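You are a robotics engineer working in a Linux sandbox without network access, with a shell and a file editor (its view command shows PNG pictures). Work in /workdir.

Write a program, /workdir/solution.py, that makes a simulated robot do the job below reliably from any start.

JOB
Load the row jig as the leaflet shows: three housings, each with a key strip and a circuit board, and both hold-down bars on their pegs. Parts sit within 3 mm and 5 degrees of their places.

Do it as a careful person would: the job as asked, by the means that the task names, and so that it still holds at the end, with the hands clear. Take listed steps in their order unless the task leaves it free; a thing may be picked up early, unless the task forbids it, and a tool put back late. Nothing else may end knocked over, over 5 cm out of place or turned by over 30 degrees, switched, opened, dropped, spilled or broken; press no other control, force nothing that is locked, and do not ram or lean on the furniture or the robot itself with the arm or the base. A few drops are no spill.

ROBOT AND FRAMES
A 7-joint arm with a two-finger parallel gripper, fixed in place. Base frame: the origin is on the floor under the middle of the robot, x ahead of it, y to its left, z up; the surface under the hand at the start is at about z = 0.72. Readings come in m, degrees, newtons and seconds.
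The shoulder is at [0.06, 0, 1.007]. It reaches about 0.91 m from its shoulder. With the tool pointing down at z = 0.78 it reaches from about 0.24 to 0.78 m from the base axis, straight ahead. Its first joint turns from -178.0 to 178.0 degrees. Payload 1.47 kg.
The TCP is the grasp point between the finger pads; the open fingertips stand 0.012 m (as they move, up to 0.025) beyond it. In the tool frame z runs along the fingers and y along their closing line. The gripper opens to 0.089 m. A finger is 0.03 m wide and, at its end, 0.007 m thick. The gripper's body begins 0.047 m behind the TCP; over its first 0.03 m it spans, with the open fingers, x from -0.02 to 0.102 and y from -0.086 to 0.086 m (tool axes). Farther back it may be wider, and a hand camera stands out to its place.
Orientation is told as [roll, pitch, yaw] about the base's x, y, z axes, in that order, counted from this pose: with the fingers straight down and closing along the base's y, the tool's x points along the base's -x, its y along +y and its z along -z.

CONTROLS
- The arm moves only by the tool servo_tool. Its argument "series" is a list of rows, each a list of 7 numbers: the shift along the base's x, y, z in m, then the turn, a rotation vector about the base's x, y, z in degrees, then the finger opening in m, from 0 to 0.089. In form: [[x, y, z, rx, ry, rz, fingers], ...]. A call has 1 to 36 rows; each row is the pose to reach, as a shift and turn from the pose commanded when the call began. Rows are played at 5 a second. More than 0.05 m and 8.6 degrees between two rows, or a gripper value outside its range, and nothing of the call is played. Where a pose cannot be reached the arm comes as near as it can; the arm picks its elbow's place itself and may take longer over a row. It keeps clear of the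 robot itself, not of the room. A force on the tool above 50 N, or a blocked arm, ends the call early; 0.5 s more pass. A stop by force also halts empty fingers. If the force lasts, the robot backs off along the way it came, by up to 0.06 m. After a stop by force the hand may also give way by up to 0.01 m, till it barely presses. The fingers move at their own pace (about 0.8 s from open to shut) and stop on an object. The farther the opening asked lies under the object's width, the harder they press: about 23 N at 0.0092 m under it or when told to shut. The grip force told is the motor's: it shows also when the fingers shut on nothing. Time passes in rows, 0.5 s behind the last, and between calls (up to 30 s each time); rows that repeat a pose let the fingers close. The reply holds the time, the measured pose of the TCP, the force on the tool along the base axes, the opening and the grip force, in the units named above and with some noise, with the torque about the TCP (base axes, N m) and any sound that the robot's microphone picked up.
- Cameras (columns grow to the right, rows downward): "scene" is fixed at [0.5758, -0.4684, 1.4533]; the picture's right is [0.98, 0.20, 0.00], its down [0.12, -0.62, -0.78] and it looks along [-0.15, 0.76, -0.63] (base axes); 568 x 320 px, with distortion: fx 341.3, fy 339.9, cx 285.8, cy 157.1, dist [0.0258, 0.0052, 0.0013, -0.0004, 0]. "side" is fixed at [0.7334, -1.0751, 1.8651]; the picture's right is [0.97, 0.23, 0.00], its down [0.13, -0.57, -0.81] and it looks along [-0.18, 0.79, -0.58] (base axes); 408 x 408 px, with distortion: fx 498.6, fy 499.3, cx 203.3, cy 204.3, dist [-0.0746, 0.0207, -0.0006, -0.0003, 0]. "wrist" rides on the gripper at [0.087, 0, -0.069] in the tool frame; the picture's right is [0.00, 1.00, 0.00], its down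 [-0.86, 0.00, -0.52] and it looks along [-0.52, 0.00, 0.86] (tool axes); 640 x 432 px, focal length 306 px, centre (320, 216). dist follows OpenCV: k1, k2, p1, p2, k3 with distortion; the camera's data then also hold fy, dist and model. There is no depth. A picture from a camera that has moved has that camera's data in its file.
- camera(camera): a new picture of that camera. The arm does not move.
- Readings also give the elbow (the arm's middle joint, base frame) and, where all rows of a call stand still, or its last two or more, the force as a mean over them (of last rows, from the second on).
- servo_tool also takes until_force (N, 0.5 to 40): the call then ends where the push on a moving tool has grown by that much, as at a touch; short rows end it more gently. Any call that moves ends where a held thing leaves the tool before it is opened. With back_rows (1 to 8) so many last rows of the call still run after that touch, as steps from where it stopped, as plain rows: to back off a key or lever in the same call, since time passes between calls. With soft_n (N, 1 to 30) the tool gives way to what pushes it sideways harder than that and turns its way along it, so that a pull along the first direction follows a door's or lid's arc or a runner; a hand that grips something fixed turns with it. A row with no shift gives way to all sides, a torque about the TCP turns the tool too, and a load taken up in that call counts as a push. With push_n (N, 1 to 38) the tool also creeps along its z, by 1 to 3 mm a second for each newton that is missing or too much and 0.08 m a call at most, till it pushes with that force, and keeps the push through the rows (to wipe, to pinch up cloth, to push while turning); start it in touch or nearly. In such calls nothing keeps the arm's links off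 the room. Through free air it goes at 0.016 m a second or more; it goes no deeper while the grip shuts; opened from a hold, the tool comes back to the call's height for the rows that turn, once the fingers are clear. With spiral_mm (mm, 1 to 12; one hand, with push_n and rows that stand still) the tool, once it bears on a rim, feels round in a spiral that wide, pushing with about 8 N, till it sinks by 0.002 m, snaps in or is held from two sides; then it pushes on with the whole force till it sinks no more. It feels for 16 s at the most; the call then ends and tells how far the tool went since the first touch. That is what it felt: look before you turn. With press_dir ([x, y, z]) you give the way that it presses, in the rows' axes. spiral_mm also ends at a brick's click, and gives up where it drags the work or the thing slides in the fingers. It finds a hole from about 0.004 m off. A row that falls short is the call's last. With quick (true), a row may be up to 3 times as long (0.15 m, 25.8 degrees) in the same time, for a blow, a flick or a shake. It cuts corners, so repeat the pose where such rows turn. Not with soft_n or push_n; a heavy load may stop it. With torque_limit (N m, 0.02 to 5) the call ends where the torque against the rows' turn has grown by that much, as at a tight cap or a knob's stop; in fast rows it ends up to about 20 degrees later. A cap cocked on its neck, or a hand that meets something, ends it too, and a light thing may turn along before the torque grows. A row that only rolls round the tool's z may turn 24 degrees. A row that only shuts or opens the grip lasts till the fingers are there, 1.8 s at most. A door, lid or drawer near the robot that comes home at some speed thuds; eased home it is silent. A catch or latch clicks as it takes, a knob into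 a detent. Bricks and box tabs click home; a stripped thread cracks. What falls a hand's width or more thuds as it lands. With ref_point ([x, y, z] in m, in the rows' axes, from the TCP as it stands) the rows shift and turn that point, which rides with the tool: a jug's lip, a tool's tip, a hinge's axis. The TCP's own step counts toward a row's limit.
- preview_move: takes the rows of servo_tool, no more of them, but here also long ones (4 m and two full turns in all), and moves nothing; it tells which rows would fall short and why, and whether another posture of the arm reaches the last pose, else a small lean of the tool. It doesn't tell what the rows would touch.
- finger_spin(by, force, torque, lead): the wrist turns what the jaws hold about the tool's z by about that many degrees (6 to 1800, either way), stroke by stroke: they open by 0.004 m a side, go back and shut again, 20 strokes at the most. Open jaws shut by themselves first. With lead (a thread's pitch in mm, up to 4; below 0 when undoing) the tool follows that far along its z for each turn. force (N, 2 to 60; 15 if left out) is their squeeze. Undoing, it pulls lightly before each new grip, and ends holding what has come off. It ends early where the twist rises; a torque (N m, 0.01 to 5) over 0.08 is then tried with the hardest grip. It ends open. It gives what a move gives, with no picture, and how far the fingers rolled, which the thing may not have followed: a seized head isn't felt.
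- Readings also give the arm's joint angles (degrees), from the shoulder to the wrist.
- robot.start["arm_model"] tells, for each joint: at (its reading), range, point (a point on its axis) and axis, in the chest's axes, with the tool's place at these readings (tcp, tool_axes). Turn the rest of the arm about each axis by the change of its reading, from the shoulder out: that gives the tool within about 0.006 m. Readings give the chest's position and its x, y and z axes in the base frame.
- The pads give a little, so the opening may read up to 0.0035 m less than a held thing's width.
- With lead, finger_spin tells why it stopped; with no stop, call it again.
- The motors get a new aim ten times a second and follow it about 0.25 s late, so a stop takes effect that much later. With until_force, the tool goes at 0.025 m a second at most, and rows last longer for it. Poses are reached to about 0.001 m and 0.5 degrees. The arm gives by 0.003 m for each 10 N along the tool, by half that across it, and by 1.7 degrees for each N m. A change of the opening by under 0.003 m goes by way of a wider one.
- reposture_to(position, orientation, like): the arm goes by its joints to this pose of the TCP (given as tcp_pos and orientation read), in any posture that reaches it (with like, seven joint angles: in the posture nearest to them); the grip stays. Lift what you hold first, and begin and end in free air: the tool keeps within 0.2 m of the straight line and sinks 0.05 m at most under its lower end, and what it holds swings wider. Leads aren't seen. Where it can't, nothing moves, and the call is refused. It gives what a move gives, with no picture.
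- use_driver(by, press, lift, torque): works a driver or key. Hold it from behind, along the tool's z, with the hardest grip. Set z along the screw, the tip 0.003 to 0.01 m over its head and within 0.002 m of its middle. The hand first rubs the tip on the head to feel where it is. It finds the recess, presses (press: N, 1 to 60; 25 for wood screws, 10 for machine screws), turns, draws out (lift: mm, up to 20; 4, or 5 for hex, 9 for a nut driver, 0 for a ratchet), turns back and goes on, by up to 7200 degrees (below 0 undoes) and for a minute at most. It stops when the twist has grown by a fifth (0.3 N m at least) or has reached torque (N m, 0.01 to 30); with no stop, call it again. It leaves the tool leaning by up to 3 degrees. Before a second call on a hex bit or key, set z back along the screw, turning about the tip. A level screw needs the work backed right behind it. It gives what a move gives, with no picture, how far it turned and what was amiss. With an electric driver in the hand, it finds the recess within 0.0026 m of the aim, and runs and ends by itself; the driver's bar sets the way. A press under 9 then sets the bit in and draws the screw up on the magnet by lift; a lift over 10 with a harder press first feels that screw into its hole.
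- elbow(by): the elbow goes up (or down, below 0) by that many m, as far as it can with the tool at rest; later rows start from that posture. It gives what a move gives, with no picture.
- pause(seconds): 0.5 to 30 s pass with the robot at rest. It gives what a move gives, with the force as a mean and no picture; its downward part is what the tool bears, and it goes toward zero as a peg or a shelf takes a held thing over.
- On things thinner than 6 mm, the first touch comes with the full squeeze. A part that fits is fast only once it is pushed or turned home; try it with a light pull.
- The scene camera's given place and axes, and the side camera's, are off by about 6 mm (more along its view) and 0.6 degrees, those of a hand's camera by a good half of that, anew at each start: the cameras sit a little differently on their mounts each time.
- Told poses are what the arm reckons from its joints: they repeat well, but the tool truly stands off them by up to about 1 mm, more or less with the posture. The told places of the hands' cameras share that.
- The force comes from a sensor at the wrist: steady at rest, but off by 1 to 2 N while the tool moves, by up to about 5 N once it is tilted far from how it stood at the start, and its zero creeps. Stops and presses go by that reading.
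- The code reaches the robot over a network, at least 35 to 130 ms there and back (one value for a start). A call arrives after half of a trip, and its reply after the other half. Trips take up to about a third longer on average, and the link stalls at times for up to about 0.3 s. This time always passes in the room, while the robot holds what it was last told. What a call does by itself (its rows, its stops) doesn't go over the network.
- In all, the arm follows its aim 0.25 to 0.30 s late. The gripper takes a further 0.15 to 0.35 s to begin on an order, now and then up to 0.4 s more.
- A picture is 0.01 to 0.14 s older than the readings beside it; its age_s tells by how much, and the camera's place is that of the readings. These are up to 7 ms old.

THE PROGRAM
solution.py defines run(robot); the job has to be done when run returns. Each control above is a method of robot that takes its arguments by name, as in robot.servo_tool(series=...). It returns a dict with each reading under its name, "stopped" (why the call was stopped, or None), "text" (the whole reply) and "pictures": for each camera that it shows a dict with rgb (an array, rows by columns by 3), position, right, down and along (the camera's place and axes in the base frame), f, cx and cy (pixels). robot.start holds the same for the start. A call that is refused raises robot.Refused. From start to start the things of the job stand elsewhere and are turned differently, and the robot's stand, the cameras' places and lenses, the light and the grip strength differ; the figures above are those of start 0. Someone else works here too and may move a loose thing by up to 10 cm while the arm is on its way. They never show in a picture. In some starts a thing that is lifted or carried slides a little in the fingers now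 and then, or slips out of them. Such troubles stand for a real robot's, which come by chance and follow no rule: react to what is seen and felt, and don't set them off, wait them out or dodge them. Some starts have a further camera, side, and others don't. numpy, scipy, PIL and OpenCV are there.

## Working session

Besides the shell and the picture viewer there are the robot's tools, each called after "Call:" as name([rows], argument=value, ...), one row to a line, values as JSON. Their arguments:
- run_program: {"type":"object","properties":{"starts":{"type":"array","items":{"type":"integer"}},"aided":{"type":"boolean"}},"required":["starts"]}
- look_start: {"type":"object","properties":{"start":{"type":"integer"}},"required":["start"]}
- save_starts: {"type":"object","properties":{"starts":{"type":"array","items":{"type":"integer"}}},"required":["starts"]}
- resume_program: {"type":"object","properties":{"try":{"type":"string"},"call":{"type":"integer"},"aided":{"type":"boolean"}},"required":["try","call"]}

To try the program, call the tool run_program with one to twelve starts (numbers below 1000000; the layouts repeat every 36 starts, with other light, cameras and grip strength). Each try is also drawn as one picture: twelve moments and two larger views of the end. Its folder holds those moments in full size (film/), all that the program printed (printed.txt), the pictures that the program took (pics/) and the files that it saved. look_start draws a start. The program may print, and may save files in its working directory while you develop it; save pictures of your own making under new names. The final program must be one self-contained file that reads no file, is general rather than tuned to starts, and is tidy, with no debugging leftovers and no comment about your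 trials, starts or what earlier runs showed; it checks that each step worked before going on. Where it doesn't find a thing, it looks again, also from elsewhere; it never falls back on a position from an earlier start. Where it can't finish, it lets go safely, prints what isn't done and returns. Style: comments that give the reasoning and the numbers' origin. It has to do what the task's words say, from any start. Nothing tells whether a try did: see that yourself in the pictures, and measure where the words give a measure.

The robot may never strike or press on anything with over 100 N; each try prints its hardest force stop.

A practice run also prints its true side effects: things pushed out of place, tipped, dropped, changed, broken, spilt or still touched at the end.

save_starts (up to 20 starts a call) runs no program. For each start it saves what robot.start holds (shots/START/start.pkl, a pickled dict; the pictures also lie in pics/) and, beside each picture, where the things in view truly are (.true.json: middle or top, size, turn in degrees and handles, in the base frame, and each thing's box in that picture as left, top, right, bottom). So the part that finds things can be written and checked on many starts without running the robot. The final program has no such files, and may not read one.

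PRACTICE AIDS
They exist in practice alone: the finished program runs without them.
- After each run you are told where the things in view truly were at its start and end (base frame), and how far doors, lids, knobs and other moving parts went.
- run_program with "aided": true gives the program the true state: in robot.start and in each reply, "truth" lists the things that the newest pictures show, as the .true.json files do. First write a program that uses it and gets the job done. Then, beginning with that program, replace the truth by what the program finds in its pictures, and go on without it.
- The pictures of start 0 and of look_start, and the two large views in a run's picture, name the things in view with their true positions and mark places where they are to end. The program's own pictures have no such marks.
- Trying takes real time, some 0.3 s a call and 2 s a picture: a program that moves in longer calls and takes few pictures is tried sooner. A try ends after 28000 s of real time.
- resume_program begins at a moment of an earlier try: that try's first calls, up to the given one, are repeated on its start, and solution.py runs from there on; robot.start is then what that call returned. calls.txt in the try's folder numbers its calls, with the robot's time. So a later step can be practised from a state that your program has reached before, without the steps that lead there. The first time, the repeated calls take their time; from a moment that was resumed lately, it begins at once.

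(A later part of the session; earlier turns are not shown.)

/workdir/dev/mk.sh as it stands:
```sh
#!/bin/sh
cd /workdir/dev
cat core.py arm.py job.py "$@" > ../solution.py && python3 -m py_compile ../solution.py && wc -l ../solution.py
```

```bash
cd /workdir/runs; ls 074_start4; tail -5 074_start4/calls.txt | cut -c1-600; tail -15 074_start4/log.txt | cut -c1-250; cat ../dev/trace.py | head -80
```

```text
calls.txt
film
film.png
log.txt
pics
printed.txt
solution.py
trace.pkl
166 274.1 s servo_tool
167 275.5 s servo_tool
168 276.7 s servo_tool
169 277.9 s servo_tool
170 279.6 s servo_tool
[143]     STOP stopped in row 7: the force on the tool changed by as much as was aske F [-0.5, 0.3, -0.8] g 0.0693 J [-35.1, 8.5, 23.2, 148.7, -9.6, 23.0, -93.7]
[144]     watch True (0.0 0.2 17.9 0.4 -0.5 0.3) slide 0.0 0.0 -0.0 0.1 -0.1 -0.0 g 0.0693 J3,7 [23.2, -93.7]
[144]   put True 0.0 0.2 7.7 0.4 -0.5 0.3
[147] FILL middle housing t 253.2
[147]   recheck housing (-0.0 -0.0 10.2 0.0 0.0 -0.0)
[154]       fit 0.82 seen 2.72 (-0.0 0.7 9.7 0.5 -0.1 0.0) d -0.0 0.7 -0.5 0.5 -0.1 0.0
[154]   inspect  
[154] DONE middle housing -0.0 0.7 -0.5 0.5 -0.1 0.0
[154] FILL back housing t 260.5
[154]   grip (-328.2 119.0 -0.9 1.5 0.5 -161.9) (0, 0, 3)   0.0 0.0 21.6 0.0 -0.0 180.0 short 0.0 stretch 0.748
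[156]       fit 0.72 seen 0.89 (-328.8 118.9 -1.0 1.5 0.4 -161.8) d 0.7 -0.1 -0.1 -0.0 -0.0 0.1
[161]     watch True (-329.0 119.5 19.1 1.1 0.4 -161.8) slide -0.2 -0.0 0.1 -0.3 -0.1 0.0 g 0.0693 J3,7 [23.7, -66.8]
[162] PRINT The robot refused a move: row 29 steps farther than a row can; nothing moved
[167] PRINT Not in place: back housing, front key strip, middle key strip, back key strip, front circuit board, middle circuit board, back circuit board, left hold-down bar, right hold-down bar.
[167] end t 279.6 cpu 30


# ======== dev tracing ========
import builtins, pickle, time as _time
_calls = [0]
_job = [None]
def log(*a):
    with open('log.txt', 'a') as f: f.write('[%d] ' % _calls[0] + ' '.join(map(str, a)) + '\n')
def print(*a):
    log('PRINT', *a)
def show(T):
    return ' '.join('%.1f' % v for v in np.r_[T[:3,3]*1000, Rotation.from_matrix(T[:3,:3]).as_euler('xyz',degrees=True)])
def loc(T):
    j = _job[0].jig
    return '(' + show(T if j is None else inv(j) @ T) + ')'
def wrapm(cls, name, before=None, after=None):
    f = getattr(cls, name)
    def g(self, *a, **k):
        t = _time.process_time()
        if before: before(self, *a, **k)
        r = f(self, *a, **k)
        if after: after(self, r, _time.process_time() - t, *a, **k)
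        return r
    setattr(cls, name, g)
_last = [None]
def _note(self, r, t, reply):
    _last[0] = reply
    if reply['stopped']: log('    STOP', reply['stopped'][:70], 'F', reply['contact_force'], 'g', reply['opening'], 'J', reply['joint angles'])
wrapm(Arm, 'note', after=_note)
class _R:
    def __init__(self, r): self._r = r; self.start = r.start; self.Refused = r.Refused
    def __getattr__(self, n):
        f = getattr(self._r, n)
        def g(**k):
            _calls[0] += 1
            r = f(**k)
            if n == 'elbow': log('    elbow J3', _last[0]['joint angles'][2], '->', r['joint angles'][2], r['stopped'])
            if n == 'camera':
                _pics.append(dict(call=_calls[0], opening=_job[0].arm.opening, truth=r.get('truth')))
            return r
        return g
_pics = []
def _state(self):
    return dict(jig=self.jig, fix=self.arm.fix, gain=self.arm.gain, parts=[(p.kind.name, p.pose, p.seat, p.doubt) for p in self.parts],
                homes=[(k.name, T) for k, T in self.homes], held=self.held, width=self.width, call=_calls[0], npic=len(_pics))
_states = []
wrapm(Arm, 'swing', before=lambda s, T: log('    swing', 'J', s.joints.tolist()))
wrapm(Job, 'find_jig', after=lambda s, r, t: log('jig', r, r and show(s.jig), 'fix', show(s.arm.fix), s.arm.gain.round(2), 'cpu %.1f' % t))
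def _scan0(s, kind, views, centre, half, heights, count, keen=False):
    _states.append(dict(_state(s), what='scan', kind=kind.name, n=len(views), centre=centre, half=half, heights=heights))
def _scan(s, r, t, kind, views, centre, *a, **k):
    log('  scan', kind.name, 'cpu %.1f' % t, [loc(p.pose) for p in s.parts if p.kind is kind and not p.seat])
wrapm(Job, 'scan', _scan0, _scan)
_refit = refit
_verbose = [False]
def refit(shape, guess, views, slack, good, tries):
    f = _refit(shape, guess, views, slack, good, tries)
    _sc.append(([k.name.split()[-1] for k in KINDS if k.shape is shape][0:1] or ['?'], f))
    if _verbose[0]: log('      fit %.2f seen %.2f' % (f.score, f.seen), loc(f.pose), 'd', show(inv(guess) @ f.pose))
    return f
def _on(*a, **k): _verbose[0] = True
def _off(*a, **k): _verbose[0] = False
for _n in ('recheck', 'pick'): wrapm(Job, _n, _on)
wrapm(Job, 'scan', _off)
wrapm(Job, 'recheck', before=lambda s, p: log('  recheck', p.kind.name, loc(p.pose)))
wrapm(Job, 'inspect', before=_off)
_sc=[]
def _insp(s, r, t, *a):
    log('  inspect', ' '.join('%s%s:%.2f/%.1f' % (k[0][0:2], show(inv(s.jig) @ f.pose).split()[1], f.score, f.seen) for k, f in _sc), 'LOST' * any(p.seat is None and p in s._seated for p in s.parts))
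wrapm(Job, 'inspect', lambda s, *a: (_sc.clear(), setattr(s, '_seated', [p for p in s.parts if p.seat])), _insp)
wrapm(Job, 'sweep', before=lambda s, k, repeat: log('sweep', repeat > 0))
def _fill0(s, seat, near):
    log('FILL', seat.name, 't', _last[0]['time_s']); _states.append(dict(_state(s), what='fill', seat=seat.name))
wrapm(Job, 'fill', _fill0, lambda s, r, t, seat, near: s.part_in(seat.name) and log('DONE', seat.name, show(inv(s.place_of(seat)) @ s.part_in(seat.name).pose)))
def _pick0(s, p, place): _states.append(dict(_state(s), what='pick'))
wrapm(Job, 'pick', _pick0)
wrapm(Job, 'choose_grip', after=lambda s, r, t, p, place: log('  grip', loc(p.pose), tuple(r[0])[:3], 'L' * (r[0].yaw > 0), r[0].rolls or '', show(r[1] @ DOWN), 'short %.1f' % (r[2] * 1000), 'stretch %.3f' % stretch(p.pose @ r[1])))
def _watch0(s, p): _verbose[0] = False; s._h = s.held
def _watch(s, r, t, p): log('    watch', bool(r), loc(p.pose), 'slide', show(inv(s._h) @ s.held), 'g', s.arm.opening, 'J3,7', s.arm.joints[[2, 6]].tolist())
wrapm(Job, 'watch', _watch0, _watch)
```

```bash
cd /workdir/dev; cat job.py
```

```text
# ---------------------------------------------------------------- the parts and their places

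# A way to take a part, in its frame and in mm: where the fingertips go, the heading of the tool's x,
# the width between the pads, the gap a side on the way down, by how much the tips may end too high,
# and how much this grip is disliked. A grip with `rolls` is for a part that has rolled over by so many degrees:
# the hand then stays upright, with its tips 5 mm below the given point.
Grip = namedtuple('Grip', 'x y z yaw width gap spare cost rolls', defaults=[None])
SHUT = Grip(*[0] * 8)       # the shut fingertips, to push with
# In a housing's frame: one finger goes down close along the wall, the other to 1 mm over the display's frame.
# Closing, they stand a strip that lies in the trough between these on its edge, and hold it so.
PINCH = Grip(0, 12.5, 18.2, 0, 12, 5, 5, 6, rolls=(0, 110))

# lies: the usual height of its origin when loose; half: half its length and width; alike: looks the same when turned
# by 180 degrees; sure, good: scores from which a fit is believed, and is not bettered by trying on;
# entry: from how high above its place it can first touch the jig; off: how far from its place it may be measured
# and still count as seated: the job's 3 mm, less twice the error of measuring;
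# rests: the other rolls, in degrees, at which it can come to rest.
Kind = namedtuple('Kind', 'name shape grips lies half alike sure good entry off rests', defaults=[2.2 * MM, ()])

LENGTHWISE = np.pi / 2
JIG = jig_shape()
HOUSING = Kind('housing', housing_shape(),
               # Beyond 55 mm from the middle the fingers would meet the nest's guides.
               [Grip(x, 0, 3, 0, 69.5, 6, 8, abs(x) / 30) for x in (0, -25, 25, -50, 50)],
               lies=0, half=(0.125, 0.034), alike=False, sure=0.55, good=0.7, entry=0.022, rests=(-20, 20),
               off=5 * MM)      # its nest leaves it 1.2 mm of play, and outside the nest it lies 15 mm too high
STRIP = Kind('key strip', strip_shape(),
             [Grip(x, 0, 1.5, 0, 16, 4.5, 4.5, abs(x) / 30) for x in (0, -15, 15, -30, 30, -45, 45, -58, 58)]
             + [Grip(x, 0, 5.5, 0, 12, 6, 4, 8 + abs(x) / 30, rolls=(15, 110)) for x in (0, -15, 15, -45, 45)],
             lies=0.011, half=(0.0656, 0.008), alike=True, sure=0.6, good=0.8, entry=0.004, rests=(-55, 55))
BOARD = Kind('circuit board', board_shape(),
             # By its edges; by the connectors only where the fingers have no room beside it.
             [Grip(x, 0, -7, 0, 59, 4, 3, abs(x) / 10) for x in (0, -12, 12, -25, 25)]
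             + [Grip(49.5, -4, 1, LENGTHWISE, 7, 5, 2.5, 6)],
             lies=0.017, half=(0.074, 0.0295), alike=False, sure=0.5, good=0.75, entry=0.008, rests=(-20, 20))
BAR = Kind('hold-down bar', bar_shape(),
           # By the knob: across, so that the camera sees an end, or lengthwise where it stands beside the jig.
           [Grip(0, 0, 11.5, 0, 18, 11, 8, 0), Grip(0, 0, 11.5, LENGTHWISE, 18, 11, 8, 10)]
           + [Grip(0, 0, z, LENGTHWISE, 18, 8, 3.5, z / 8, rolls=(20, 110)) for z in (28, 35)]
           # By the bar itself only where the knob can't be had: between or beyond the guides, if it lies along them.
           + [Grip(x, 0, 5, 0, 14, 7, 5, 4 + abs(x) / 11, rolls=(15, 180)) for x in (-44, 44, -140, 140)]
           + [Grip(x, 0, 5, 0, 10, 4, 8, 10, rolls=(70, 110)) for x in (-44, 44)]
           + [Grip(0, 0, 5, 0, 14, 7, 5, 0, rolls=(110, 180))],
           lies=0, half=(0.143, 0.008), alike=True, sure=0.7, good=0.8, entry=0.027, rests=(-90, 90, 180))
KINDS = [HOUSING, STRIP, BOARD, BAR]

# A part's place: in the frame of the jig, or of the housing in the seat `base`.
Seat = namedtuple('Seat', 'name kind base offset')


def leaflet():
    """The places in the leaflet's order: housings, strips, boards, bars.
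    A strip's keys lie in the housing's holes, a board's holes over its bosses, a bar's holes on the pegs."""
    nests = {row: Seat(f'{row} housing', HOUSING, None, mm(0, y, 10.2))
             for row, y in (('front', -88), ('middle', 0), ('back', 88))}
    seats = list(nests.values())
    seats += [Seat(f'{row} key strip', STRIP, nest, mm(0, 21.2, 3.5)) for row, nest in nests.items()]
    seats += [Seat(f'{row} circuit board', BOARD, nest, mm(-0.5, 1.85, 16.3)) for row, nest in nests.items()]
    return seats + [Seat(f'{side} hold-down bar', BAR, None, mm(x, -0.8, 31.2) @ flat(0, 0, 0, np.pi / 2))
                    for side, x in (('left', -93.5), ('right', 93.5))]


class Part:
    """A part as last seen. It is in `doubt` once something may have moved it, and `passed` from when it
    was seen to sit until the hand touches it again."""

    def __init__(self, kind, T):
        self.kind, self.pose = kind, T
        self.seat = None
        self.doubt = self.passed = False

    def face(self, T):
        """Counts a part that looks the same both ways as pointing the way of T."""
        if self.kind.alike and self.pose[:3, 0] @ T[:3, 0] < 0:
            self.pose = self.pose @ flat(0, 0, 0, np.pi)

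    def is_at(self, T):
        """Whether a part of this kind at T would have to be this very one. Long edges also fit when they are
        shifted along themselves, or along the line of sight."""
        D = inv(rolled(self.pose, -roll_of(self.pose))) @ rolled(T, -roll_of(T))
        along, across, above = np.abs(D[:3, 3])
        return abs(D[1, 0]) < np.sin(12 * DEG) and along < 1.5 * self.kind.half[0] and across < 7 * MM + 0.3 * above

    def corners(self):
        return np.array([(*(np.array(self.kind.half) * signs), 0) for signs in product((-1, 1), repeat=2)])


def hand(grip, flip, pitch, roll, part_roll=0):
    """The tool's pose in the part's frame."""
    turn = flat(0, 0, 0, grip.yaw + flip * np.pi) @ pose(turn=(roll, 0, 0)) @ pose(turn=(0, pitch, 0))
    if grip.rolls:
        tips = pose(turn=(-part_roll, 0, 0)) @ turn @ mm(0, 0, -5)
    else:       # a leaning hand is raised so that its lowest corner keeps the depth
        tips = mm(0, 0, 15 * abs(np.sin(pitch)) + grip.width / 2 * abs(np.sin(roll))) @ turn
    return mm(grip.x, grip.y, grip.z) @ tips @ flat(0, 0, tip_length(grip.width * MM), np.pi) @ DOWN


def along_pads(T):
    """The steepest way up in the plane of the pads. On it the fingers pass a part without touching it."""
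    closing = T[:3, 1]
    return ((0, 0, 1) - closing[2] * closing) / np.hypot(*closing[:2])


def least_roll(G):
    """How nearly level a hand that holds a part at G can set it down. By the size of its body and wrist, the hand
    can lean over the bench by 50 degrees with the camera up, by 25 with the camera down, and hardly sideways."""
    rolls = np.array(sorted(range(-180, 181), key=abs)) * DEG
    x, y, z = G[:3, :3].T @ (0 * rolls, np.sin(rolls), np.cos(rolls))       # the vertical, in the tool's axes
    can = (z < 0) & (x < np.sin(50 * DEG)) & (x > -np.sin(25 * DEG)) & (abs(y) < np.sin(6 * DEG))
    return rolls[can.argmax()]


class Mishap(Exception):
    """A step did not work; the part has to be looked for and taken anew."""


# ---------------------------------------------------------------- the job

# How a part may lie after a fall, and how it may sit in the fingers without and with a slide.
FALLEN = np.array([8 * MM, 8 * MM, 10 * MM, 14 * DEG, 10 * DEG, 5 * DEG])
FIRM = np.array([0.4 * MM, 0.7 * MM, 0.4 * MM, 0.7 * DEG, 0.5 * DEG, 0.7 * DEG])
SLID = np.array([6 * MM, 1 * MM, 5 * MM, 2 * DEG, 6 * DEG, 1 * DEG])
# The arm's own error from one posture to another is up to 1 mm.
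KNOWN = np.array([0.6 * MM, 0.6 * MM, 0.4 * MM, 0.1 * DEG, 0.1 * DEG, 0.15 * DEG])
# A fallen part may lie on the bench, on the tray, in a housing or on top of one.
HEIGHTS = np.array([2, 14, 26, 38]) * MM


class Job:
    def __init__(self, robot):
        self.robot = robot
        self.arm = Arm(robot)
        self.seats = leaflet()
        self.attempts = {seat.name: [] for seat in self.seats}      # where each attempt left its part
        self.jig = None
        self.parts = []
        self.homes = []         # (kind, pose) where parts lay at first: free places, once these are gone
        self.failed = []        # (grip, tool pose) of the attempts that failed since a part was last taken
        self.held = None        # the pose, in the tool frame, of the part in the fingers
        self.width = 0
        self.touched = False    # whether the hand has been at work since the last look over the whole jig
        self.upset = False      # whether something has gone wrong since then

    def things(self, but=()):
        return [(JIG, self.jig)] + [(p.kind.shape, p.pose) for p in self.parts if p not in but]

    def part_in(self, name):
        return next((p for p in self.parts if p.seat == name), None)

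    def next_seat(self):
        return next((seat for seat in self.seats if not self.part_in(seat.name)), None)

    def place_of(self, seat):
        if seat.base is None:
            return self.jig @ seat.offset
        # A housing lies flat on the jig; only its play in the nest is taken from the pictures, at its rim.
        T = inv(self.jig) @ self.part_in(seat.base.name).pose @ mm(0, 0, 20)
        return self.jig @ flat(T[0, 3], T[1, 3], 10.2 * MM, yaw_of(T)) @ seat.offset

    def sits(self, part, seat):
        """Tilt is judged by the corners' heights, since the roll of a narrow part is hard to see."""
        place = self.place_of(seat)
        # The scatter of measuring is no reason to undo good work, or to go on and on over a near miss.
        off = part.kind.off + 0.1 * MM * (6 if part.passed else min(6, len(self.attempts[seat.name])))
        part.face(place)
        miss = inv(place) @ part.pose
        aside = np.hypot(*miss[:2, 3])
        if part.kind is BOARD:      # nor may its play and that of its housing add up to more
            aside = max(aside, np.hypot(*(inv(self.jig @ seat.base.offset @ seat.offset) @ part.pose)[:2, 3]))
        return (aside < off and abs(yaw_of(miss)) < 3.5 * DEG and miss[2, 2] > 0
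                and apply(miss, part.corners())[:, 2].max() < off and miss[2, 3] > -off - 1 * MM)

    def covered(self, part):
        """A board hides the strip under it, and much of the housing. But as long as it lies on the housing's
        bosses, 16 mm up, it shows by its own place that the housing sits."""
        boards = [(inv(part.pose) @ p.pose)[:3, 3] for p in self.parts if p.kind is BOARD]
        return any(part.kind is STRIP and np.linalg.norm(at) < 0.05
                   or part.kind is HOUSING and np.linalg.norm(at - (0, 0, 0.016)) < 0.008 for at in boards)

    def buried(self, shape, T):
        """Whether a thing at T would reach halfway into the jig's plate, where its edges can't tell against it."""
        points = apply(inv(self.jig) @ T, faces(shape.boxes, 5 * MM))
        return ((np.abs(points[:, :2]).max(1) < 0.15) & (points[:, 2] < 5 * MM)).any()

    def in_the_way(self, seat):
        """A board or a bar that lies over the place of a part which belongs under it, or None."""
        place, points = self.place_of(seat), faces(seat.kind.shape.boxes, 5 * MM)
        later = KINDS[max(2, KINDS.index(seat.kind) + 1):]
        return next((p for p in self.parts if p.kind in later
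                     and Relief(self.jig, [(p.kind.shape, p.pose)]).depth(place, points) > 0), None)

    # ------------------------------------------------------------ looking

    def find_jig(self):
        """Finds the jig, and from five views of it the hand camera's mounting error and colour cast."""
        arm = self.arm
        guesses = [T for name, picture in self.robot.start['pictures'].items() if name != 'wrist'
                   for _, T in search(JIG, [View(picture)], flat(0.2, 0, BENCH), (0.6, 0.8),
                                      np.arange(0, 90, 3) * DEG, 6 * MM, 1)]
        # Failing these, the hand camera goes round the bench within the arm's reach.
        guesses += [flat(0, 0, BENCH, a * DEG) @ flat(0.5, 0, 0) for a in (0, 25, -25, 50, -50, 75, -75)]
        for guess in guesses:
            if not arm.travel(eye_pose(guess[:3, 3], azimuth(guess), 0.34, 12 * DEG)):
                continue
            views = [arm.look()]
            T = search(JIG, views, flat(*guess[:3, 3]), (0.15, 0.15), np.arange(0, 180, 2) * DEG, 3 * MM, 1)[0][1]
            best = max((fit(JIG, T @ flat(0, 0, 0, k * np.pi / 2), views, LOOSE, FAR) for k in range(4)),
                       key=lambda f: f.score)
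            if best.score < 0.55:
                continue
            T = flat(*best.pose[:2, 3], BENCH, yaw_of(best.pose))
            # Opposite views tell the camera's shift from the jig's; two side by side tell its roll from the jig's yaw.
            for turn, along, height, slant in ((0, 0, 0.23, 31), (90, 0.15, 0.28, 8), (90, -0.15, 0.28, 8),
                                               (180, 0, 0.23, 31)):
                arm.travel(eye_pose(apply(T, (along, 0, 0)), yaw_of(T) + turn * DEG, height, slant * DEG))
                views.append(arm.look())
            best = fit(JIG, T, views, LYING, ((12, ROUGH),) + FAR, mount=True)
            if best.score > 0.65:
                self.jig = best.pose
                arm.fix = inv(views[0].told) @ views[0].camera
                plate = apply(self.jig, np.array(list(product(range(-50, 51, 10), range(-50, 101, 10), [10]))) * MM)
                arm.gain = 170 / np.median(sample(views[0].rgb, views[0].project(plate)[None])[0], 0)
                return True
        return False

    def look_at(self, T, height, shifts):
        """Pictures of a place from `height` above, the camera shifted by (along, across) the jig's rows."""
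        u, v, _ = (inv(self.jig) @ T)[:3, 3]
        point = self.jig @ flat(u, min(v, 0.09), 0.015)      # no nearer to the leaflet behind the jig
        # Heading along the rows, the picture's wide side spans the bench; heading outward reaches farthest.
        headings = sorted(yaw_of(self.jig) + np.array([0, np.pi]), key=lambda h: abs(wrap(h - yaw_of(self.arm.tool))))
        options = [[flat(*self.jig[:3, :2] @ shift) @ eye_pose(point[:3, 3], heading, height, slant * DEG)
                    for shift in shifts]
                   for heading in headings + [azimuth(point)] for slant in (10, 20, 0, 30, -15)]
        # The first option that neither folds nor stretches the arm, and keeps its last joint within 125 degrees.
        poses = min(options, key=lambda poses: sum(
            max(0, abs(stretch(P) - 0.65) - 0.3) + max(0, abs(roll_joint(P)) - 2.2) for P in poses))
        views = []
        for P in poses:
            self.arm.travel(P)
            views.append(self.arm.look())
        # Where the jig is in sight, it shows by how much the arm is off in this posture.
        seen = fit(JIG, self.jig, masked(views, self.things()[1:]), 2 * KNOWN, NEAR)
        if seen.score > 0.6 and seen.seen > 0.3 * len(views):
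            for view in views:
                view.camera = self.jig @ inv(seen.pose) @ view.camera
< truncated lines 249-510 >
...e pads would flick a light part round as they spring back.
        Opens by just 3 mm a side, since the fingers stand close to other things, and rises clear.
        A strip that is held on its edge gets 20 mm, to topple onto its keys."""
        self.arm.fingers(self.width - 3 * MM)
        self.arm.fingers(max(self.width + 6 * MM, 20 * MM))
        self.held = None
        self.arm.move(raised(self.arm.tool, 0.035), step=0.015, hold=0)

    # ------------------------------------------------------------ carrying and placing

    def route(self, part, goal):
        """The corners of the part's way, at the bench's height. It first goes across to the goal's row
        and then along it, and so passes over no other row."""
        start, end = inv(self.jig) @ part.pose, inv(self.jig) @ goal
        (u, v), (u_end, v_end) = start[:2, 3], end[:2, 3]
        corners = [(u, v, start)]
        far = abs(u - u_end) > 0.06
        beside = 0.185 + part.kind.half[0]      # 33 mm clear of the jig; any farther out costs reach
        u = np.clip(u, -beside, beside) if far else u
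        if apart(start, end)[1] > 30 * DEG:
            # A wide turn is made level with the jig's middle, away from the leaflet and the robot.
            corners += [(u, 0, start), (u, 0, end)]
        if far:
            row = v_end - 0.02 * (part.kind is STRIP)       # a strip that slips should land inside its housing
            corners += [(u, row, end), (u_end, row, end)]
        return [self.jig @ pose((x, y, 0), turn_of(like)) for x, y, like in corners + [(u_end, v_end, end)]]

    def carry(self, part, goal):
        """Brings the part over the goal, just high enough, so that nothing comes to harm if it slips."""
        corners = self.route(part, goal)
        way = [corners[0] @ inv(self.held)]
        for P in corners[1:]:
            T = P @ inv(self.held)
            if apart(way[-1], T)[1] > 30 * DEG:     # the turn is made about the part's middle
                middle = halfway(way[-1], T)
                way.append(flat(*(P - middle @ self.held)[:3, 3]) @ middle)
            way.append(T)
        relief = Relief(self.jig, self.things(but=[part]), margin=3)
        points = np.vstack([apply(self.held, faces(part.kind.shape.boxes, 5 * MM)), finger_points(self.width), BODY])
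        needed = max(relief.depth(T, points) for A, B in zip(way, way[1:]) for T in leg(A, B, 4 * MM))
        # The parts' rest, which isn't in the relief, is 15 mm high; 8 mm allow for a slide in the fingers.
        height = max(needed + 8 * MM, 0.027, max(goal[2, 3] + part.kind.entry, part.pose[2, 3]) - self.jig[2, 3])
        way = [raised(T, height) for T in way]
        # So low over the work, the arm goes at the pace at which a touch stops it; 12 N is twice the sensor's error.
        if not self.hold(part, *way, until_force=12):
            raise Mishap('the way is blocked')

    def release_pose(self, part, place):
        """Where the part is to be let go. The fingers that hold a strip or a board stand over the housing's
        rim; it is brought down until they almost touch, and falls level for the last centimetre or so."""
        depth = Relief(self.jig, self.things(but=[part])).depth(place @ inv(self.held), finger_points(self.width))
        return raised(place, depth + 2 * MM if depth > 3 * MM else 0)

    def seen_place(self, seat, view):
        """The seat's place as this one picture has it, and how well what bears it is made out.
        Where the part is measured in the same picture, the errors of arm and camera cancel."""
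        base = self.part_in(seat.base.name) if seat.base else None
        known = self.place_of(seat) @ inv(seat.offset)
        others = [(p.kind.shape, p.pose) for p in self.parts if p is not base]
        seen = fit(base.kind.shape if base else JIG, known, masked([view], others), KNOWN * (2, 2, 1, 1, 1, 2), NEAR)
        return (seen.pose if seen.score > 0.5 else known) @ seat.offset, seen.score

    def put(self, part, seat):
        """Lines the carried part up over its place and lowers it. Tells whether it got there."""
        arm, kind = self.arm, part.kind
        blocked = 0
        for tries in range(16):
            view = self.watch(part)
            if not view or blocked == 5:
                return False
            place, score = self.seen_place(seat, view)
            if seat.base and score < 0.3:       # no better than chance: the housing is gone from its nest
                return False
            goal = self.release_pose(part, place)
            hangs = goal[2, 3] > place[2, 3]
            if not hangs:       # what has met a rim is tried a little to either side, within its play
                goal = goal @ mm(0, (0, -0.6, -1.2, 0.6, 1.2)[blocked], 0)
            down, corners = goal @ inv(self.held), apply(self.held, part.corners())
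            if tilt_of(down @ DOWN) > 40 * DEG:
                return False
            miss = apply(view.tool, corners) - apply(down, corners)
            aside, high = np.linalg.norm(miss[:, :2], axis=1).max(), miss[:, 2]
            # A strip's keys have 0.6 mm of play. Where the arm doesn't manage that, more and more has to do.
            play = (0.5 + 0.1 * tries) * MM
            # What is 10 mm into guides or onto pegs finds the rest of its way.
            if aside < (play if hangs else 2 * MM) and high.max() < max(2.5 * MM, kind.entry - 10 * MM):
                return True
            if (aside < (2 * MM if hangs else play + 0.5 * MM) and high.max() < kind.entry + 2.5 * MM
                    and (high.min() > kind.entry - 2.5 * MM or hangs and not arm.stopped)):
                if not self.hold(part, raised(down, 0 if hangs else -1 * MM), step=3 * MM, until_force=4):
                    blocked += 1
                elif hangs:
                    arm.settle(down, corners, 0.35 * MM)
            else:
                if high.min() < kind.entry - 3 * MM:
                    self.hold(part, raised(arm.tool, kind.entry - high.min()), step=0.01, hold=0)
                if self.hold(part, raised(down, kind.entry), step=0.01, until_force=5):
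                    arm.settle(raised(down, kind.entry), corners, (1 if hangs else 0.6) * MM)
                else:
                    blocked += 1
        return False

    def rub_home(self, part, seat):
        """A strip whose keys have caught on the rims of their holes lies too close to the wall to be gripped.
        Dragged sideways it would only roll; rubbed lengthwise with the shut fingers, it yields to the least
        sideways push. So it is first brought level and then over the holes."""
        arm, place = self.arm, self.place_of(seat)
        G = min((hand(SHUT, flip, 0, 0) for flip in (0, 1)), key=lambda G: abs(roll_joint(place @ G)))
        _, y, z = apply(inv(place) @ part.pose, (0, 0, 8.7 * MM))
        room = (-5.5 * MM, 2.5 * MM)        # for the fingers' 14 mm between the display's frame and the wall
        top = place @ flat(0, np.clip(y - 1 * MM, *room), z) @ G
        if not arm.travel(raised(top, 0.02), 0):
            raise Mishap('the hand does not get to it')
        arm.settle(raised(top, 0.02), finger_points(0), 0.7 * MM)
        arm.move(raised(top, -3 * MM), step=2 * MM, until_force=2)
        for _ in range(6):
            arm.move(arm.tool, hold=4, push_n=4)
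            view = arm.look()
            found = refit(STRIP.shape, part.pose, [view], FALLEN, 0.9, 12)
            _, y, z = (inv(place) @ arm.tool @ inv(G))[:3, 3]
            if found.score < STRIP.sure or z > 0.019:
                break
            part.pose = found.pose
            miss = inv(self.seen_place(seat, view)[0]) @ part.pose
            if miss[2, 3] < 1.5 * MM:
                break
            roll = turn_of(miss)[0]
            push = np.sign(roll) * 2.5 * MM if abs(roll) > 6 * DEG else -miss[1, 3] - np.sign(miss[1, 3]) * 1 * MM
            # The bosses, 10.9 mm high, leave the fingers 5 mm to either side.
            stroke = (12 if z > 12.2 * MM else 3) * MM
            arm.move(*[place @ flat(x, np.clip(y + share * push, *room), z) @ G
                       for x, share in ((stroke, 0.3), (-stroke, 0.9), (0, 1))], step=3 * MM)
        arm.move(raised(arm.tool, 0.035), step=0.015, hold=0)

    def lay_aside(self, part):
        """Sets the part down on a free place where one of its kind lay, to be taken anew."""
        homes = [T for kind, T in self.homes if kind is part.kind]
        relief = Relief(self.jig, self.things(but=[part]), margin=5)
        points = faces(part.kind.shape.boxes, 5 * MM)
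        home = min(homes, key=lambda T: 20 * max(0, relief.depth(T, points)) + apart(T, part.pose)[0]
                   + 10 * max(0, stretch(T @ inv(self.held)) - 0.97), default=part.pose)
        if part.pose[:3, 0] @ home[:3, 0] < 0:
            home = home @ flat(0, 0, 0, np.pi)
        self.carry(part, home)
        self.hold(part, home @ inv(self.held), step=4 * MM, until_force=3)
        self.let_go()

    def turn_back(self, part):
        """Brings a part that has rolled over to the open bench where the housings lay, and turns it toward upright.
        Held lengthwise, it is turned by leaning the hand. Held across, it is set down and brushed over."""
        arm, G = self.arm, inv(self.held)
        relief = Relief(self.jig, self.things(but=[part]), margin=30)
        points, roll = faces(part.kind.shape.boxes, 5 * MM), least_roll(G)

        def cost(T):
            tool, turn = rolled(T, roll) @ G, abs(wrap(yaw_of(T) - yaw_of(part.pose)))
            return (50 * max(0, relief.depth(T, points)) + 20 * max(0, stretch(tool) - 0.9)
                    + 20 * max(0, np.abs(apply(inv(self.jig) @ T, points)[:, 1]).max() - 0.16)     # as far as the jig
                    + 2 * (part.kind is STRIP and T[:3, 0] @ self.jig[:3, 0] < 0.35)      # not end for end
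                    + 0.3 * abs(roll_joint(tool)) + 0.1 * turn)

        spots = [T for kind, T in self.homes if kind is HOUSING] or [flat(*part.pose[:2, 3], BENCH)]
        spot = min((T @ flat(0, 0, 0, turn * DEG) for T in spots for turn in range(0, 360, 15)), key=cost)
        self.carry(part, rolled(spot, roll_of(part.pose)))
        down, bench = rolled(spot, roll) @ G, Relief(self.jig, [])
        down = raised(down, bench.depth(down, np.vstack([apply(self.held, points), finger_points(self.width)])))
        self.hold(part, raised(down, 0.03), until_force=15)     # in a leaning hand the force reads up to 5 N off
        self.hold(part, raised(down, 1 * MM), step=4 * MM, until_force=3)
        part.pose = spot
        self.let_go()
        if abs(G[0, 1]) < 0.5 and abs(roll) > 10 * DEG:     # with less, the way it has rolled is not sure
            # At 11.5 mm a finger passes over an upright part, but meets the upper edge of one that leans.
            # A bar that stands on its knob would only slide; it is met above the knob.
            height = (24 if abs(roll) > 135 * DEG else 11.5) * MM
            start = flat(*spot[:2, 3], BENCH + height + tip_length(0.06), yaw_of(down @ DOWN)) @ DOWN
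            arm.fingers(0.06)
            arm.move(start, pose(np.sign(roll) * 0.045 * spot[:3, 1]) @ start, step=6 * MM, until_force=5)
            arm.move(raised(arm.tool, 0.035), hold=0)

    # ------------------------------------------------------------ the whole

    def bring(self, part, seat):
        """Brings the part to the seat. One that is not of the seat's kind is taken away from it."""
        if part.kind is not seat.kind:
            return self.lay_aside(part) if self.pick(part, part.pose) else self.turn_back(part)
        place = self.place_of(seat)
        miss = apply(inv(place) @ part.pose, part.corners()) - part.corners()
        if part.kind is STRIP and (np.abs(miss) < (0.012, 0.009, 0.012)).all():
            return self.rub_home(part, seat)
        if not self.pick(part, place):
            return self.turn_back(part)
        self.carry(part, self.release_pose(part, place))
        if not self.put(part, seat):
            self.hold(part, raised(self.arm.tool, 0.015), step=0.01)
            self.lay_aside(part)
            raise Mishap('it does not go into its place')
        self.let_go()
        part.pose = place

    def handle(self, part, seat):
        self.touched, part.seat, part.passed = True, None, False
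        try:
            self.bring(part, seat)
        except Mishap as mishap:
            print(f'{seat.name if part.kind is seat.kind else part.kind.name}: {mishap}')
            self.set_down()
            self.upset = True
        part.doubt = True

    def fill(self, seat, near):
        """One attempt at a seat, with the loose part that lies nearest to `near`. A part counts as seated only
        once new pictures show it there. Gives where to go on looking, or None if nothing is left to try."""
        part = self.nearest(seat.kind, near)
        if self.upset:      # what falls or catches may drag other parts along
            self.inspect_all()
        if self.next_seat() is not seat:        # an earlier step has come undone
            return part.pose if part else near
        obstacle = self.in_the_way(seat)
        if part and self.sits(part, seat):
            part.seat, part.passed = seat.name, True
        elif obstacle and obstacle.doubt:
            self.recheck(obstacle)
        elif obstacle or part:
            self.handle(obstacle or part, seat)
        else:
            return None
        return part.pose if part else near

    def set_down(self):
        """Lowers whatever is still in the fingers until it bears, and lets go."""
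        if self.held is not None:
            self.arm.move(raised(self.arm.tool, BENCH - (self.arm.tool @ self.held)[2, 3]), step=4 * MM, until_force=3)
            self.let_go()

    def load(self):
        """Fills the seats in order, looking over the jig after each of the leaflet's steps.
        Placing a part and checking it take two attempts; 16 for a seat allow for many a slip."""
        while seat := self.next_seat():
            left_at = self.attempts[seat.name]
            left_at.append(self.fill(seat, left_at[-1] if left_at else self.place_of(seat)))
            if self.part_in(seat.name):
                if self.touched and all(self.part_in(s.name) for s in self.seats if s.kind is seat.kind):
                    self.inspect_all()
            elif left_at[-1] is None or len(left_at) > 15:
                break


def run(robot):
    job = Job(robot)
    try:
        if job.find_jig():
            job.find_parts()
            job.load()
        else:
            print('The jig was not found.')
    except robot.Refused as refusal:
        print(f'The robot refused a move: {refusal}')
    job.set_down()
    job.arm.move(raised(job.arm.tool, max(0, ABOVE_ALL + 0.08 - job.arm.tool[2, 3])))
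    missing = [seat.name for seat in job.seats if not job.part_in(seat.name)]
    print(f'Not in place: {", ".join(missing)}.' if missing else 'The jig is loaded.')
```

```bash
cd /workdir/dev; ./mk.sh; awk 'length>120' ../solution.py; grep -n -i -E "trial|start [0-9]|earlier run|debug|inject|todo|xxx|pickle|open\(" ../solution.py; sed -n 245,515p job.py
```

```text
1451 ../solution.py
        seen = fit(JIG, self.jig, masked(views, self.things()[1:]), 2 * KNOWN, NEAR)
        if seen.score > 0.6 and seen.seen > 0.3 * len(views):
            for view in views:
                view.camera = self.jig @ inv(seen.pose) @ view.camera
        return views

    def look_round(self, T, height=0.22):
        """Three views from the corners of a triangle, which give heights and tilts too."""
        return self.look_at(T, height, np.array([(0.055, -0.03), (0, 0.05), (-0.055, -0.03)]))

    def scan(self, kind, views, centre, half_size, fallen, count, keen=False):
        """Replaces what is known of the loose parts of a kind in this region by what the views show.
        Parts that may have `fallen` are also looked for at other heights and on their other sides.
        A `keen` scan, the last resort, also follows faint hints."""
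        region = flat(*centre[:2, 3], BENCH, yaw_of(self.jig))
        former = [p for p in self.parts if p.kind is kind and not p.seat
                  and (np.abs((inv(region) @ p.pose)[:2, 3]) <= half_size).all()]
        self.parts = [p for p in self.parts if p not in former]
        yaws = np.arange(0, 360 if kind is BOARD else 180, 2) * DEG
        rough = sorted((hit for z in (HEIGHTS if fallen else [kind.lies])
                        for hit in search(kind.shape, views, raised(region, z), half_size, yaws, 2 * MM, count)),
                       key=lambda hit: -hit[0])
        views = masked(views, self.things(but=[p for p in self.parts if p.doubt or p.kind is kind]))
        fits = []
        for score, T in rough:
            # A part that has rolled shows little of its outline, so where one was last a weak hit counts for more.
            score += 0.1 * (keen or any(np.linalg.norm((p.pose - T)[:2, 3]) < 0.03 for p in former))
            known = [p for p in self.parts if p.kind is kind]
            known += [Part(kind, f.pose) for f in fits if f.score >= kind.good]
            if score < 0.2 or any(p.is_at(T) for p in known):
                continue
            ways = [T, T @ flat(0, 0, 0, np.pi)] if kind is HOUSING else [T]
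            best = max((refit(kind.shape, way, views, LOOSE, kind.good, 1) for way in ways), key=lambda f: f.score)
            # A bar looks much the same from below, so once a grip has failed every way up is tried.
            if score > 0.3 and (best.score < kind.good or self.failed):
                ways += [rolled(way, roll * DEG) for way in ways for roll in kind.rests if fallen]
                best = max([best] + [refit(kind.shape, way, views, FALLEN, kind.good, 6) for way in ways],
                           key=lambda f: f.score - 0.3 * self.buried(kind.shape, f.pose))
            fits.append(best)
        for f in sorted(fits, key=lambda f: -f.score):
            # Seen edge on, an outline shrinks to a line that fits almost anywhere.
            edge_on = tilt_of(f.pose @ kind.shape.upper_side(f.pose)[0]) > (110 if keen else 70) * DEG
            if (f.score >= kind.sure and f.seen > 0.6 and not edge_on and has_colour(kind.shape, f.pose, views)
                    and not any(p.kind is kind and p.is_at(f.pose) for p in self.parts)):
                self.parts.append(Part(kind, f.pose))

    def sweep(self, kinds, repeat):
        """Looks along the whole bench, to both sides of the jig. A repeated sweep is more thorough,
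        and looks from other places. At 0.18 m from one to the next, every spot is in two pictures."""
        stations = np.arange(-0.42, 0.5, 0.18) + 0.06 * (0, 0, -1, 1)[repeat]
        if (inv(self.jig) @ self.arm.tool)[0, 3] > 0:
            stations = stations[::-1]
        views = [view for u in stations for view in self.look_at(
            self.jig @ flat(u, 0, 0), 0.32, np.array([(0, -0.05), (0, 0.1)] if repeat else [(0, 0.02)]))]
        for kind in kinds:
            # No part is moved or falls as far as 0.2 m beyond where its kind lay; there, edges are those of cartons.
            far = max((abs((inv(self.jig) @ T)[0, 3]) + 0.2 for k, T in self.homes if k is kind), default=0.64)
            self.scan(kind, views, self.jig @ flat(0, 0.06, 0), (min(far, 0.64), 0.32), repeat > 0,
                      12 if repeat else 7, keen=repeat > 1)

    def find_parts(self):
        self.sweep(KINDS, repeat=0)
        self.homes = [(p.kind, p.pose) for p in self.parts]

    def recheck(self, part):
        """Measures a part where it should be; if it is not there, searches the surroundings."""
        views = self.look_round(part.pose)
        found = refit(part.kind.shape, part.pose, masked(views, self.things(but=[part])), LOOSE, part.kind.good, 3)
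        # A part that sat, and was not touched since, may be partly covered by now; a weaker fit will do for it.
        if found.score >= part.kind.good and not self.failed or found.score >= part.kind.sure and part.passed:
            part.pose, part.doubt = found.pose, False
        else:
            self.scan(part.kind, views, part.pose, (0.15, 0.15), True, 5)
        self.inspect(views, part.pose, 0.06)

    def nearest(self, kind, T):
        """The loose part of this kind that lies nearest to T, as just seen; None if there is none to be found."""
        repeat = 0
        while True:
            loose = [p for p in self.parts if p.kind is kind and not p.seat]
            # Of two that lie together, the upper one has to go first.
            part = min(loose, key=lambda p: apart(p.pose, T)[0] - 5 * p.pose[2, 3], default=None)
            if part and part.doubt:
                self.recheck(part)
            elif part or repeat == 3:
                return part
            else:
                repeat += 1
                self.sweep([kind], repeat)

    def inspect(self, views, centre, radius):
        """Looks whether the seated parts within this radius still sit."""
        for seat in self.seats:
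            part = self.part_in(seat.name)
            if not part or apart(part.pose, centre)[0] > radius or self.covered(part):
                continue
            if seat.base is None or self.part_in(seat.base.name):
                found = refit(part.kind.shape, part.pose, masked(views, self.things(but=[part])), LOOSE,
                              part.kind.good, 2)
                if found.seen < 0.4 * len(views):
                    continue
                before, part.pose = part.pose, found.pose
                if found.score >= part.kind.sure and self.sits(part, seat):
                    continue
                part.pose = before      # a closer look begins from the closer measurement
            part.seat, part.doubt = None, True

    def inspect_all(self):
        self.touched = self.upset = False
        self.inspect(self.look_round(self.jig, 0.25), self.jig, 0.2)

    # ------------------------------------------------------------ taking

    def grips_for(self, part):
        """The grips that suit how the part lies; each with its frame in the part's, and that frame's roll."""
        lies = roll_of(part.pose)
        # What seems upright is taken as such; once a grip has failed, it may have rolled more than it seems.
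        over = max(abs(lies) / DEG, 15 if self.failed else 0)
        grips = [g for g in part.kind.grips for low, high in [g.rolls or (0, 40)] if low <= over <= high]
        grips = [(grip, np.eye(4), lies) for grip in grips or part.kind.grips]
        for D in (inv(p.pose) @ part.pose for p in self.parts if p.kind is HOUSING and part.kind is STRIP):
            x, y, z = apply(D, (0, 0, 5 * MM)) / MM
            if abs(x) < 55 and 9 < y < 21 and z < 19 and abs(D[1, 0]) < np.sin(8 * DEG):      # in the trough
                grips.append((PINCH._replace(x=x), inv(D), 0))
        return grips

    def choose_grip(self, part, place):
        """The grip that has room and is within reach, both where the part lies and at its place.
        Costs of a few units rank what works; 20 and more mark what is tried only for want of anything else."""
        relief = Relief(self.jig, self.things(but=[part]))
        route = [raised(P, 0.04) for P in self.route(part, place)]
        options = []
        # Leaning along the pads adds reach; leaning a little across them makes room for one finger.
        pitches, rolls = (0, -10, -20, -30, 10, 20, 30), (0, -5, 5)
        for (grip, frame, lies), flip, pitch, roll in product(self.grips_for(part), (0, 1), pitches, rolls):
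            G = frame @ hand(grip, flip, pitch * DEG, roll * DEG, lies)
            take, leave = part.pose @ G, place @ G
            shut, wide = grip.width * MM, (grip.width + 2 * grip.gap) * MM
            # On a part that has rolled the fingers may close far, and must not pinch what it lies on.
            points = np.vstack([finger_points(w) for w in ((0, shut, wide) if grip.rolls else (shut, wide))] + [BODY])
            up, short = along_pads(take), 0
            for _ in range(3):      # a hand that leans toward a wall gains little by stopping short
                short += max(0, relief.depth(pose(short * up) @ take, points) + 0.5 * MM)
            body = apply(inv(self.jig) @ take, BODY)
            cost = grip.cost + abs(pitch) / 8 + abs(roll) / 2 + 3 * short / (grip.spare * MM)
            cost += 20 * (short > grip.spare * MM) + 50 * (body[:, 2].min() < 0.035)
            cost += 40 * max(0, body[:, 1].max() - 0.2)                     # the leaflet
            # What cannot be brought all the way is set down and taken anew, so the taking counts most.
            stages = [(2, [take, raised(take, 0.05)])]
            if grip.rolls and grip.yaw:
                cost += max(0, abs(least_roll(G)) - 35 * DEG) / (5 * DEG)   # from 35 degrees a bar falls upright
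            if not grip.rolls:
                cost += max(0, relief.depth(leave, finger_points(shut))) / (4 * MM)
                cost += max(0, G[:3, 3] @ G[:3, 0]) / 0.02                  # the camera belongs over the longer end
                stages.append((1, [leave] + [P @ G for P in route]))
            for weight, poses in stages:
                reach, twist = np.max([(stretch(T), abs(roll_joint(T))) for T in poses], 0)
                cost += weight * (150 * max(0, reach - 0.95) + 30 * (reach > REACH))
                cost += weight * max(0, twist - 115 * DEG) / (20 * DEG)
            # A failure tells against that very hold, and less against all of its style.
            for other, T in self.failed:
                if (other.yaw, other.rolls) == (grip.yaw, grip.rolls) and np.abs(T - take)[:3, 3].max() < 0.07:
                    cost += 3 + 3 * (np.abs(T - take).max() < 0.01)
            options.append((cost, grip, G, min(short, grip.spare * MM)))
        return min(options, key=lambda option: option[0])[1:]

    def draw_nearer(self, part):
        """Pulls in a part that no grip reaches. The shut fingers reach farther, since they can lean straight
        outward; they go down behind it, or behind a wall of it, as near to its middle as the arm gets."""
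        arm, points = self.arm, finger_points(0)
        middle, G = flat(*part.pose[:3, 3], azimuth(part.pose)), hand(SHUT, 0, -40 * DEG, 0)
        inward = -middle[:3, 0]
        everything = Relief(self.jig, self.things(), margin=4)
        itself = Relief(self.jig, [(part.kind.shape, part.pose)])

        def cost(T):
            # 5 mm up, the tips are over a housing's floor and below the top of a strip.
            hooks = everything.depth(T, points) < 5 * MM < itself.depth(pose(0.02 * inward) @ T, points)
            return (not hooks) + 10 * max(0, stretch(T) - 0.97) + apart(T, middle)[0]

        down = min((middle @ mm(x, y, 0) @ G for x, y in product(range(-140, 141, 7), repeat=2)), key=cost)
        if arm.travel(raised(down, 0.04), 0):
            arm.move(down, step=3 * MM, until_force=3)
            arm.move(raised(arm.tool, 2 * MM))
            arm.move(pose(0.08 * inward) @ arm.tool, step=5 * MM, until_force=8)
            part.pose = pose(0.06 * inward) @ part.pose
            arm.move(pose((0, 0, 0.035) - 0.01 * inward) @ arm.tool, step=0.015, hold=0)

    def pick(self, part, place):
        """Takes the part and lifts it. Tells whether it is held so that it can be put in its place."""
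        arm, kind = self.arm, part.kind
        grip, G, short = self.choose_grip(part, place)
        if stretch(part.pose @ G) > REACH:
            self.draw_nearer(part)
            raise Mishap('it lay out of reach')
        wide = (grip.width + 2 * grip.gap) * MM
        up = along_pads(part.pose @ G)

        def above(height):
            return pose(height * up) @ part.pose @ G

        # The part may have been moved meanwhile, so it is measured once more from right above.
        arrived = arm.travel(raised(above(0.015), 0.04), wide)
        found = refit(kind.shape, part.pose, masked([arm.look()], self.things(but=[part])), LYING, kind.good, 2)
        part.doubt = True
        self.failed.append((grip, above(0)))
        if found.score < kind.sure:
            raise Mishap('it is not where it was')
        part.pose = found.pose
        clear = (grip.spare + 8) * MM
        if not (arrived and arm.move(above(clear), until_force=5)):
            raise Mishap('the hand does not get to it')
        arm.settle(above(clear), finger_points(wide), 1.2 * MM)
        arm.move(above(short), step=3 * MM, until_force=3)
        if (arm.tool - above(0))[:3, 3] @ up > (grip.spare + 0.5) * MM:
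            raise Mishap('the fingers meet something')
        arm.fingers((grip.width - 12) * MM)         # 12 mm under the width gives the full grip force
        upright = not grip.rolls
        if upright and kind is STRIP and arm.opening < 12.5 * MM:
            arm.fingers(0)      # it may have rolled onto its edge between the closing pads, and be held by its keys
            upright = False
        # A part that has rolled is less sure in its width, but it keeps the fingers from closing.
        least, most = (grip.width + np.array([-3.5, 3.5])) * MM if upright else (arm.grip + 3 * MM, wide - 2 * MM)
        if not least < arm.opening < most:
            arm.fingers(wide)
            raise Mishap('the fingers did not close on it')
        # Closing centres the part between the pads; along them it stays where it was seen.
        miss = (inv(arm.tool) @ above(0))[:3, 3] * (1, 0, 1)
        self.held, self.width = pose(miss) @ inv(G), arm.opening
        taken = arm.tool
        self.hold(part, raised(taken, 0.02), step=0.01)
        if upright and not self.watch(part):
            self.hold(part, taken, until_force=3)
            self.let_go()
            raise Mishap('it does not sit right in the fingers')
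        self.failed.clear()
        return upright

    def hold(self, part, *targets, **options):
        """A move with a part in the fingers, which close further if it is gone."""
        arrived = self.arm.move(*targets, **options)
        self.check_hold(part)
        return arrived

    def check_hold(self, part):
        part.pose = self.arm.tool @ self.held
        if self.arm.opening < max(self.width - 3.5 * MM, self.width / 2):       # more than the pads can give
            self.held = None
            raise Mishap('it slipped out of the fingers')

    def watch(self, part):
        """Measures how the part sits in the fingers; gives the view, or None if it isn't made out."""
        kind, view = part.kind, self.arm.look()
        self.check_hold(part)
        guess = view.tool @ self.held
        found = fit(kind.shape, guess, [view], FIRM, NEAR)
        slid = refit(kind.shape, guess, [view], SLID, kind.good, 0 if found.score >= kind.good else 16)
        if slid.score > found.score + 0.06:
            found = slid
        if found.score < kind.sure:
            return None
        self.held, part.pose = inv(view.tool) @ found.pose, found.pose
        return view

    def let_go(self):
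        """Eases the grip first, or the pads would flick a light part round as they spring back.
        Opens by just 3 mm a side, since the fingers stand close to other things, and rises clear.
        A strip that is held on its edge gets 20 mm, to topple onto its keys."""
        self.arm.fingers(self.width - 3 * MM)
        self.arm.fingers(max(self.width + 6 * MM, 20 * MM))
        self.held = None
```

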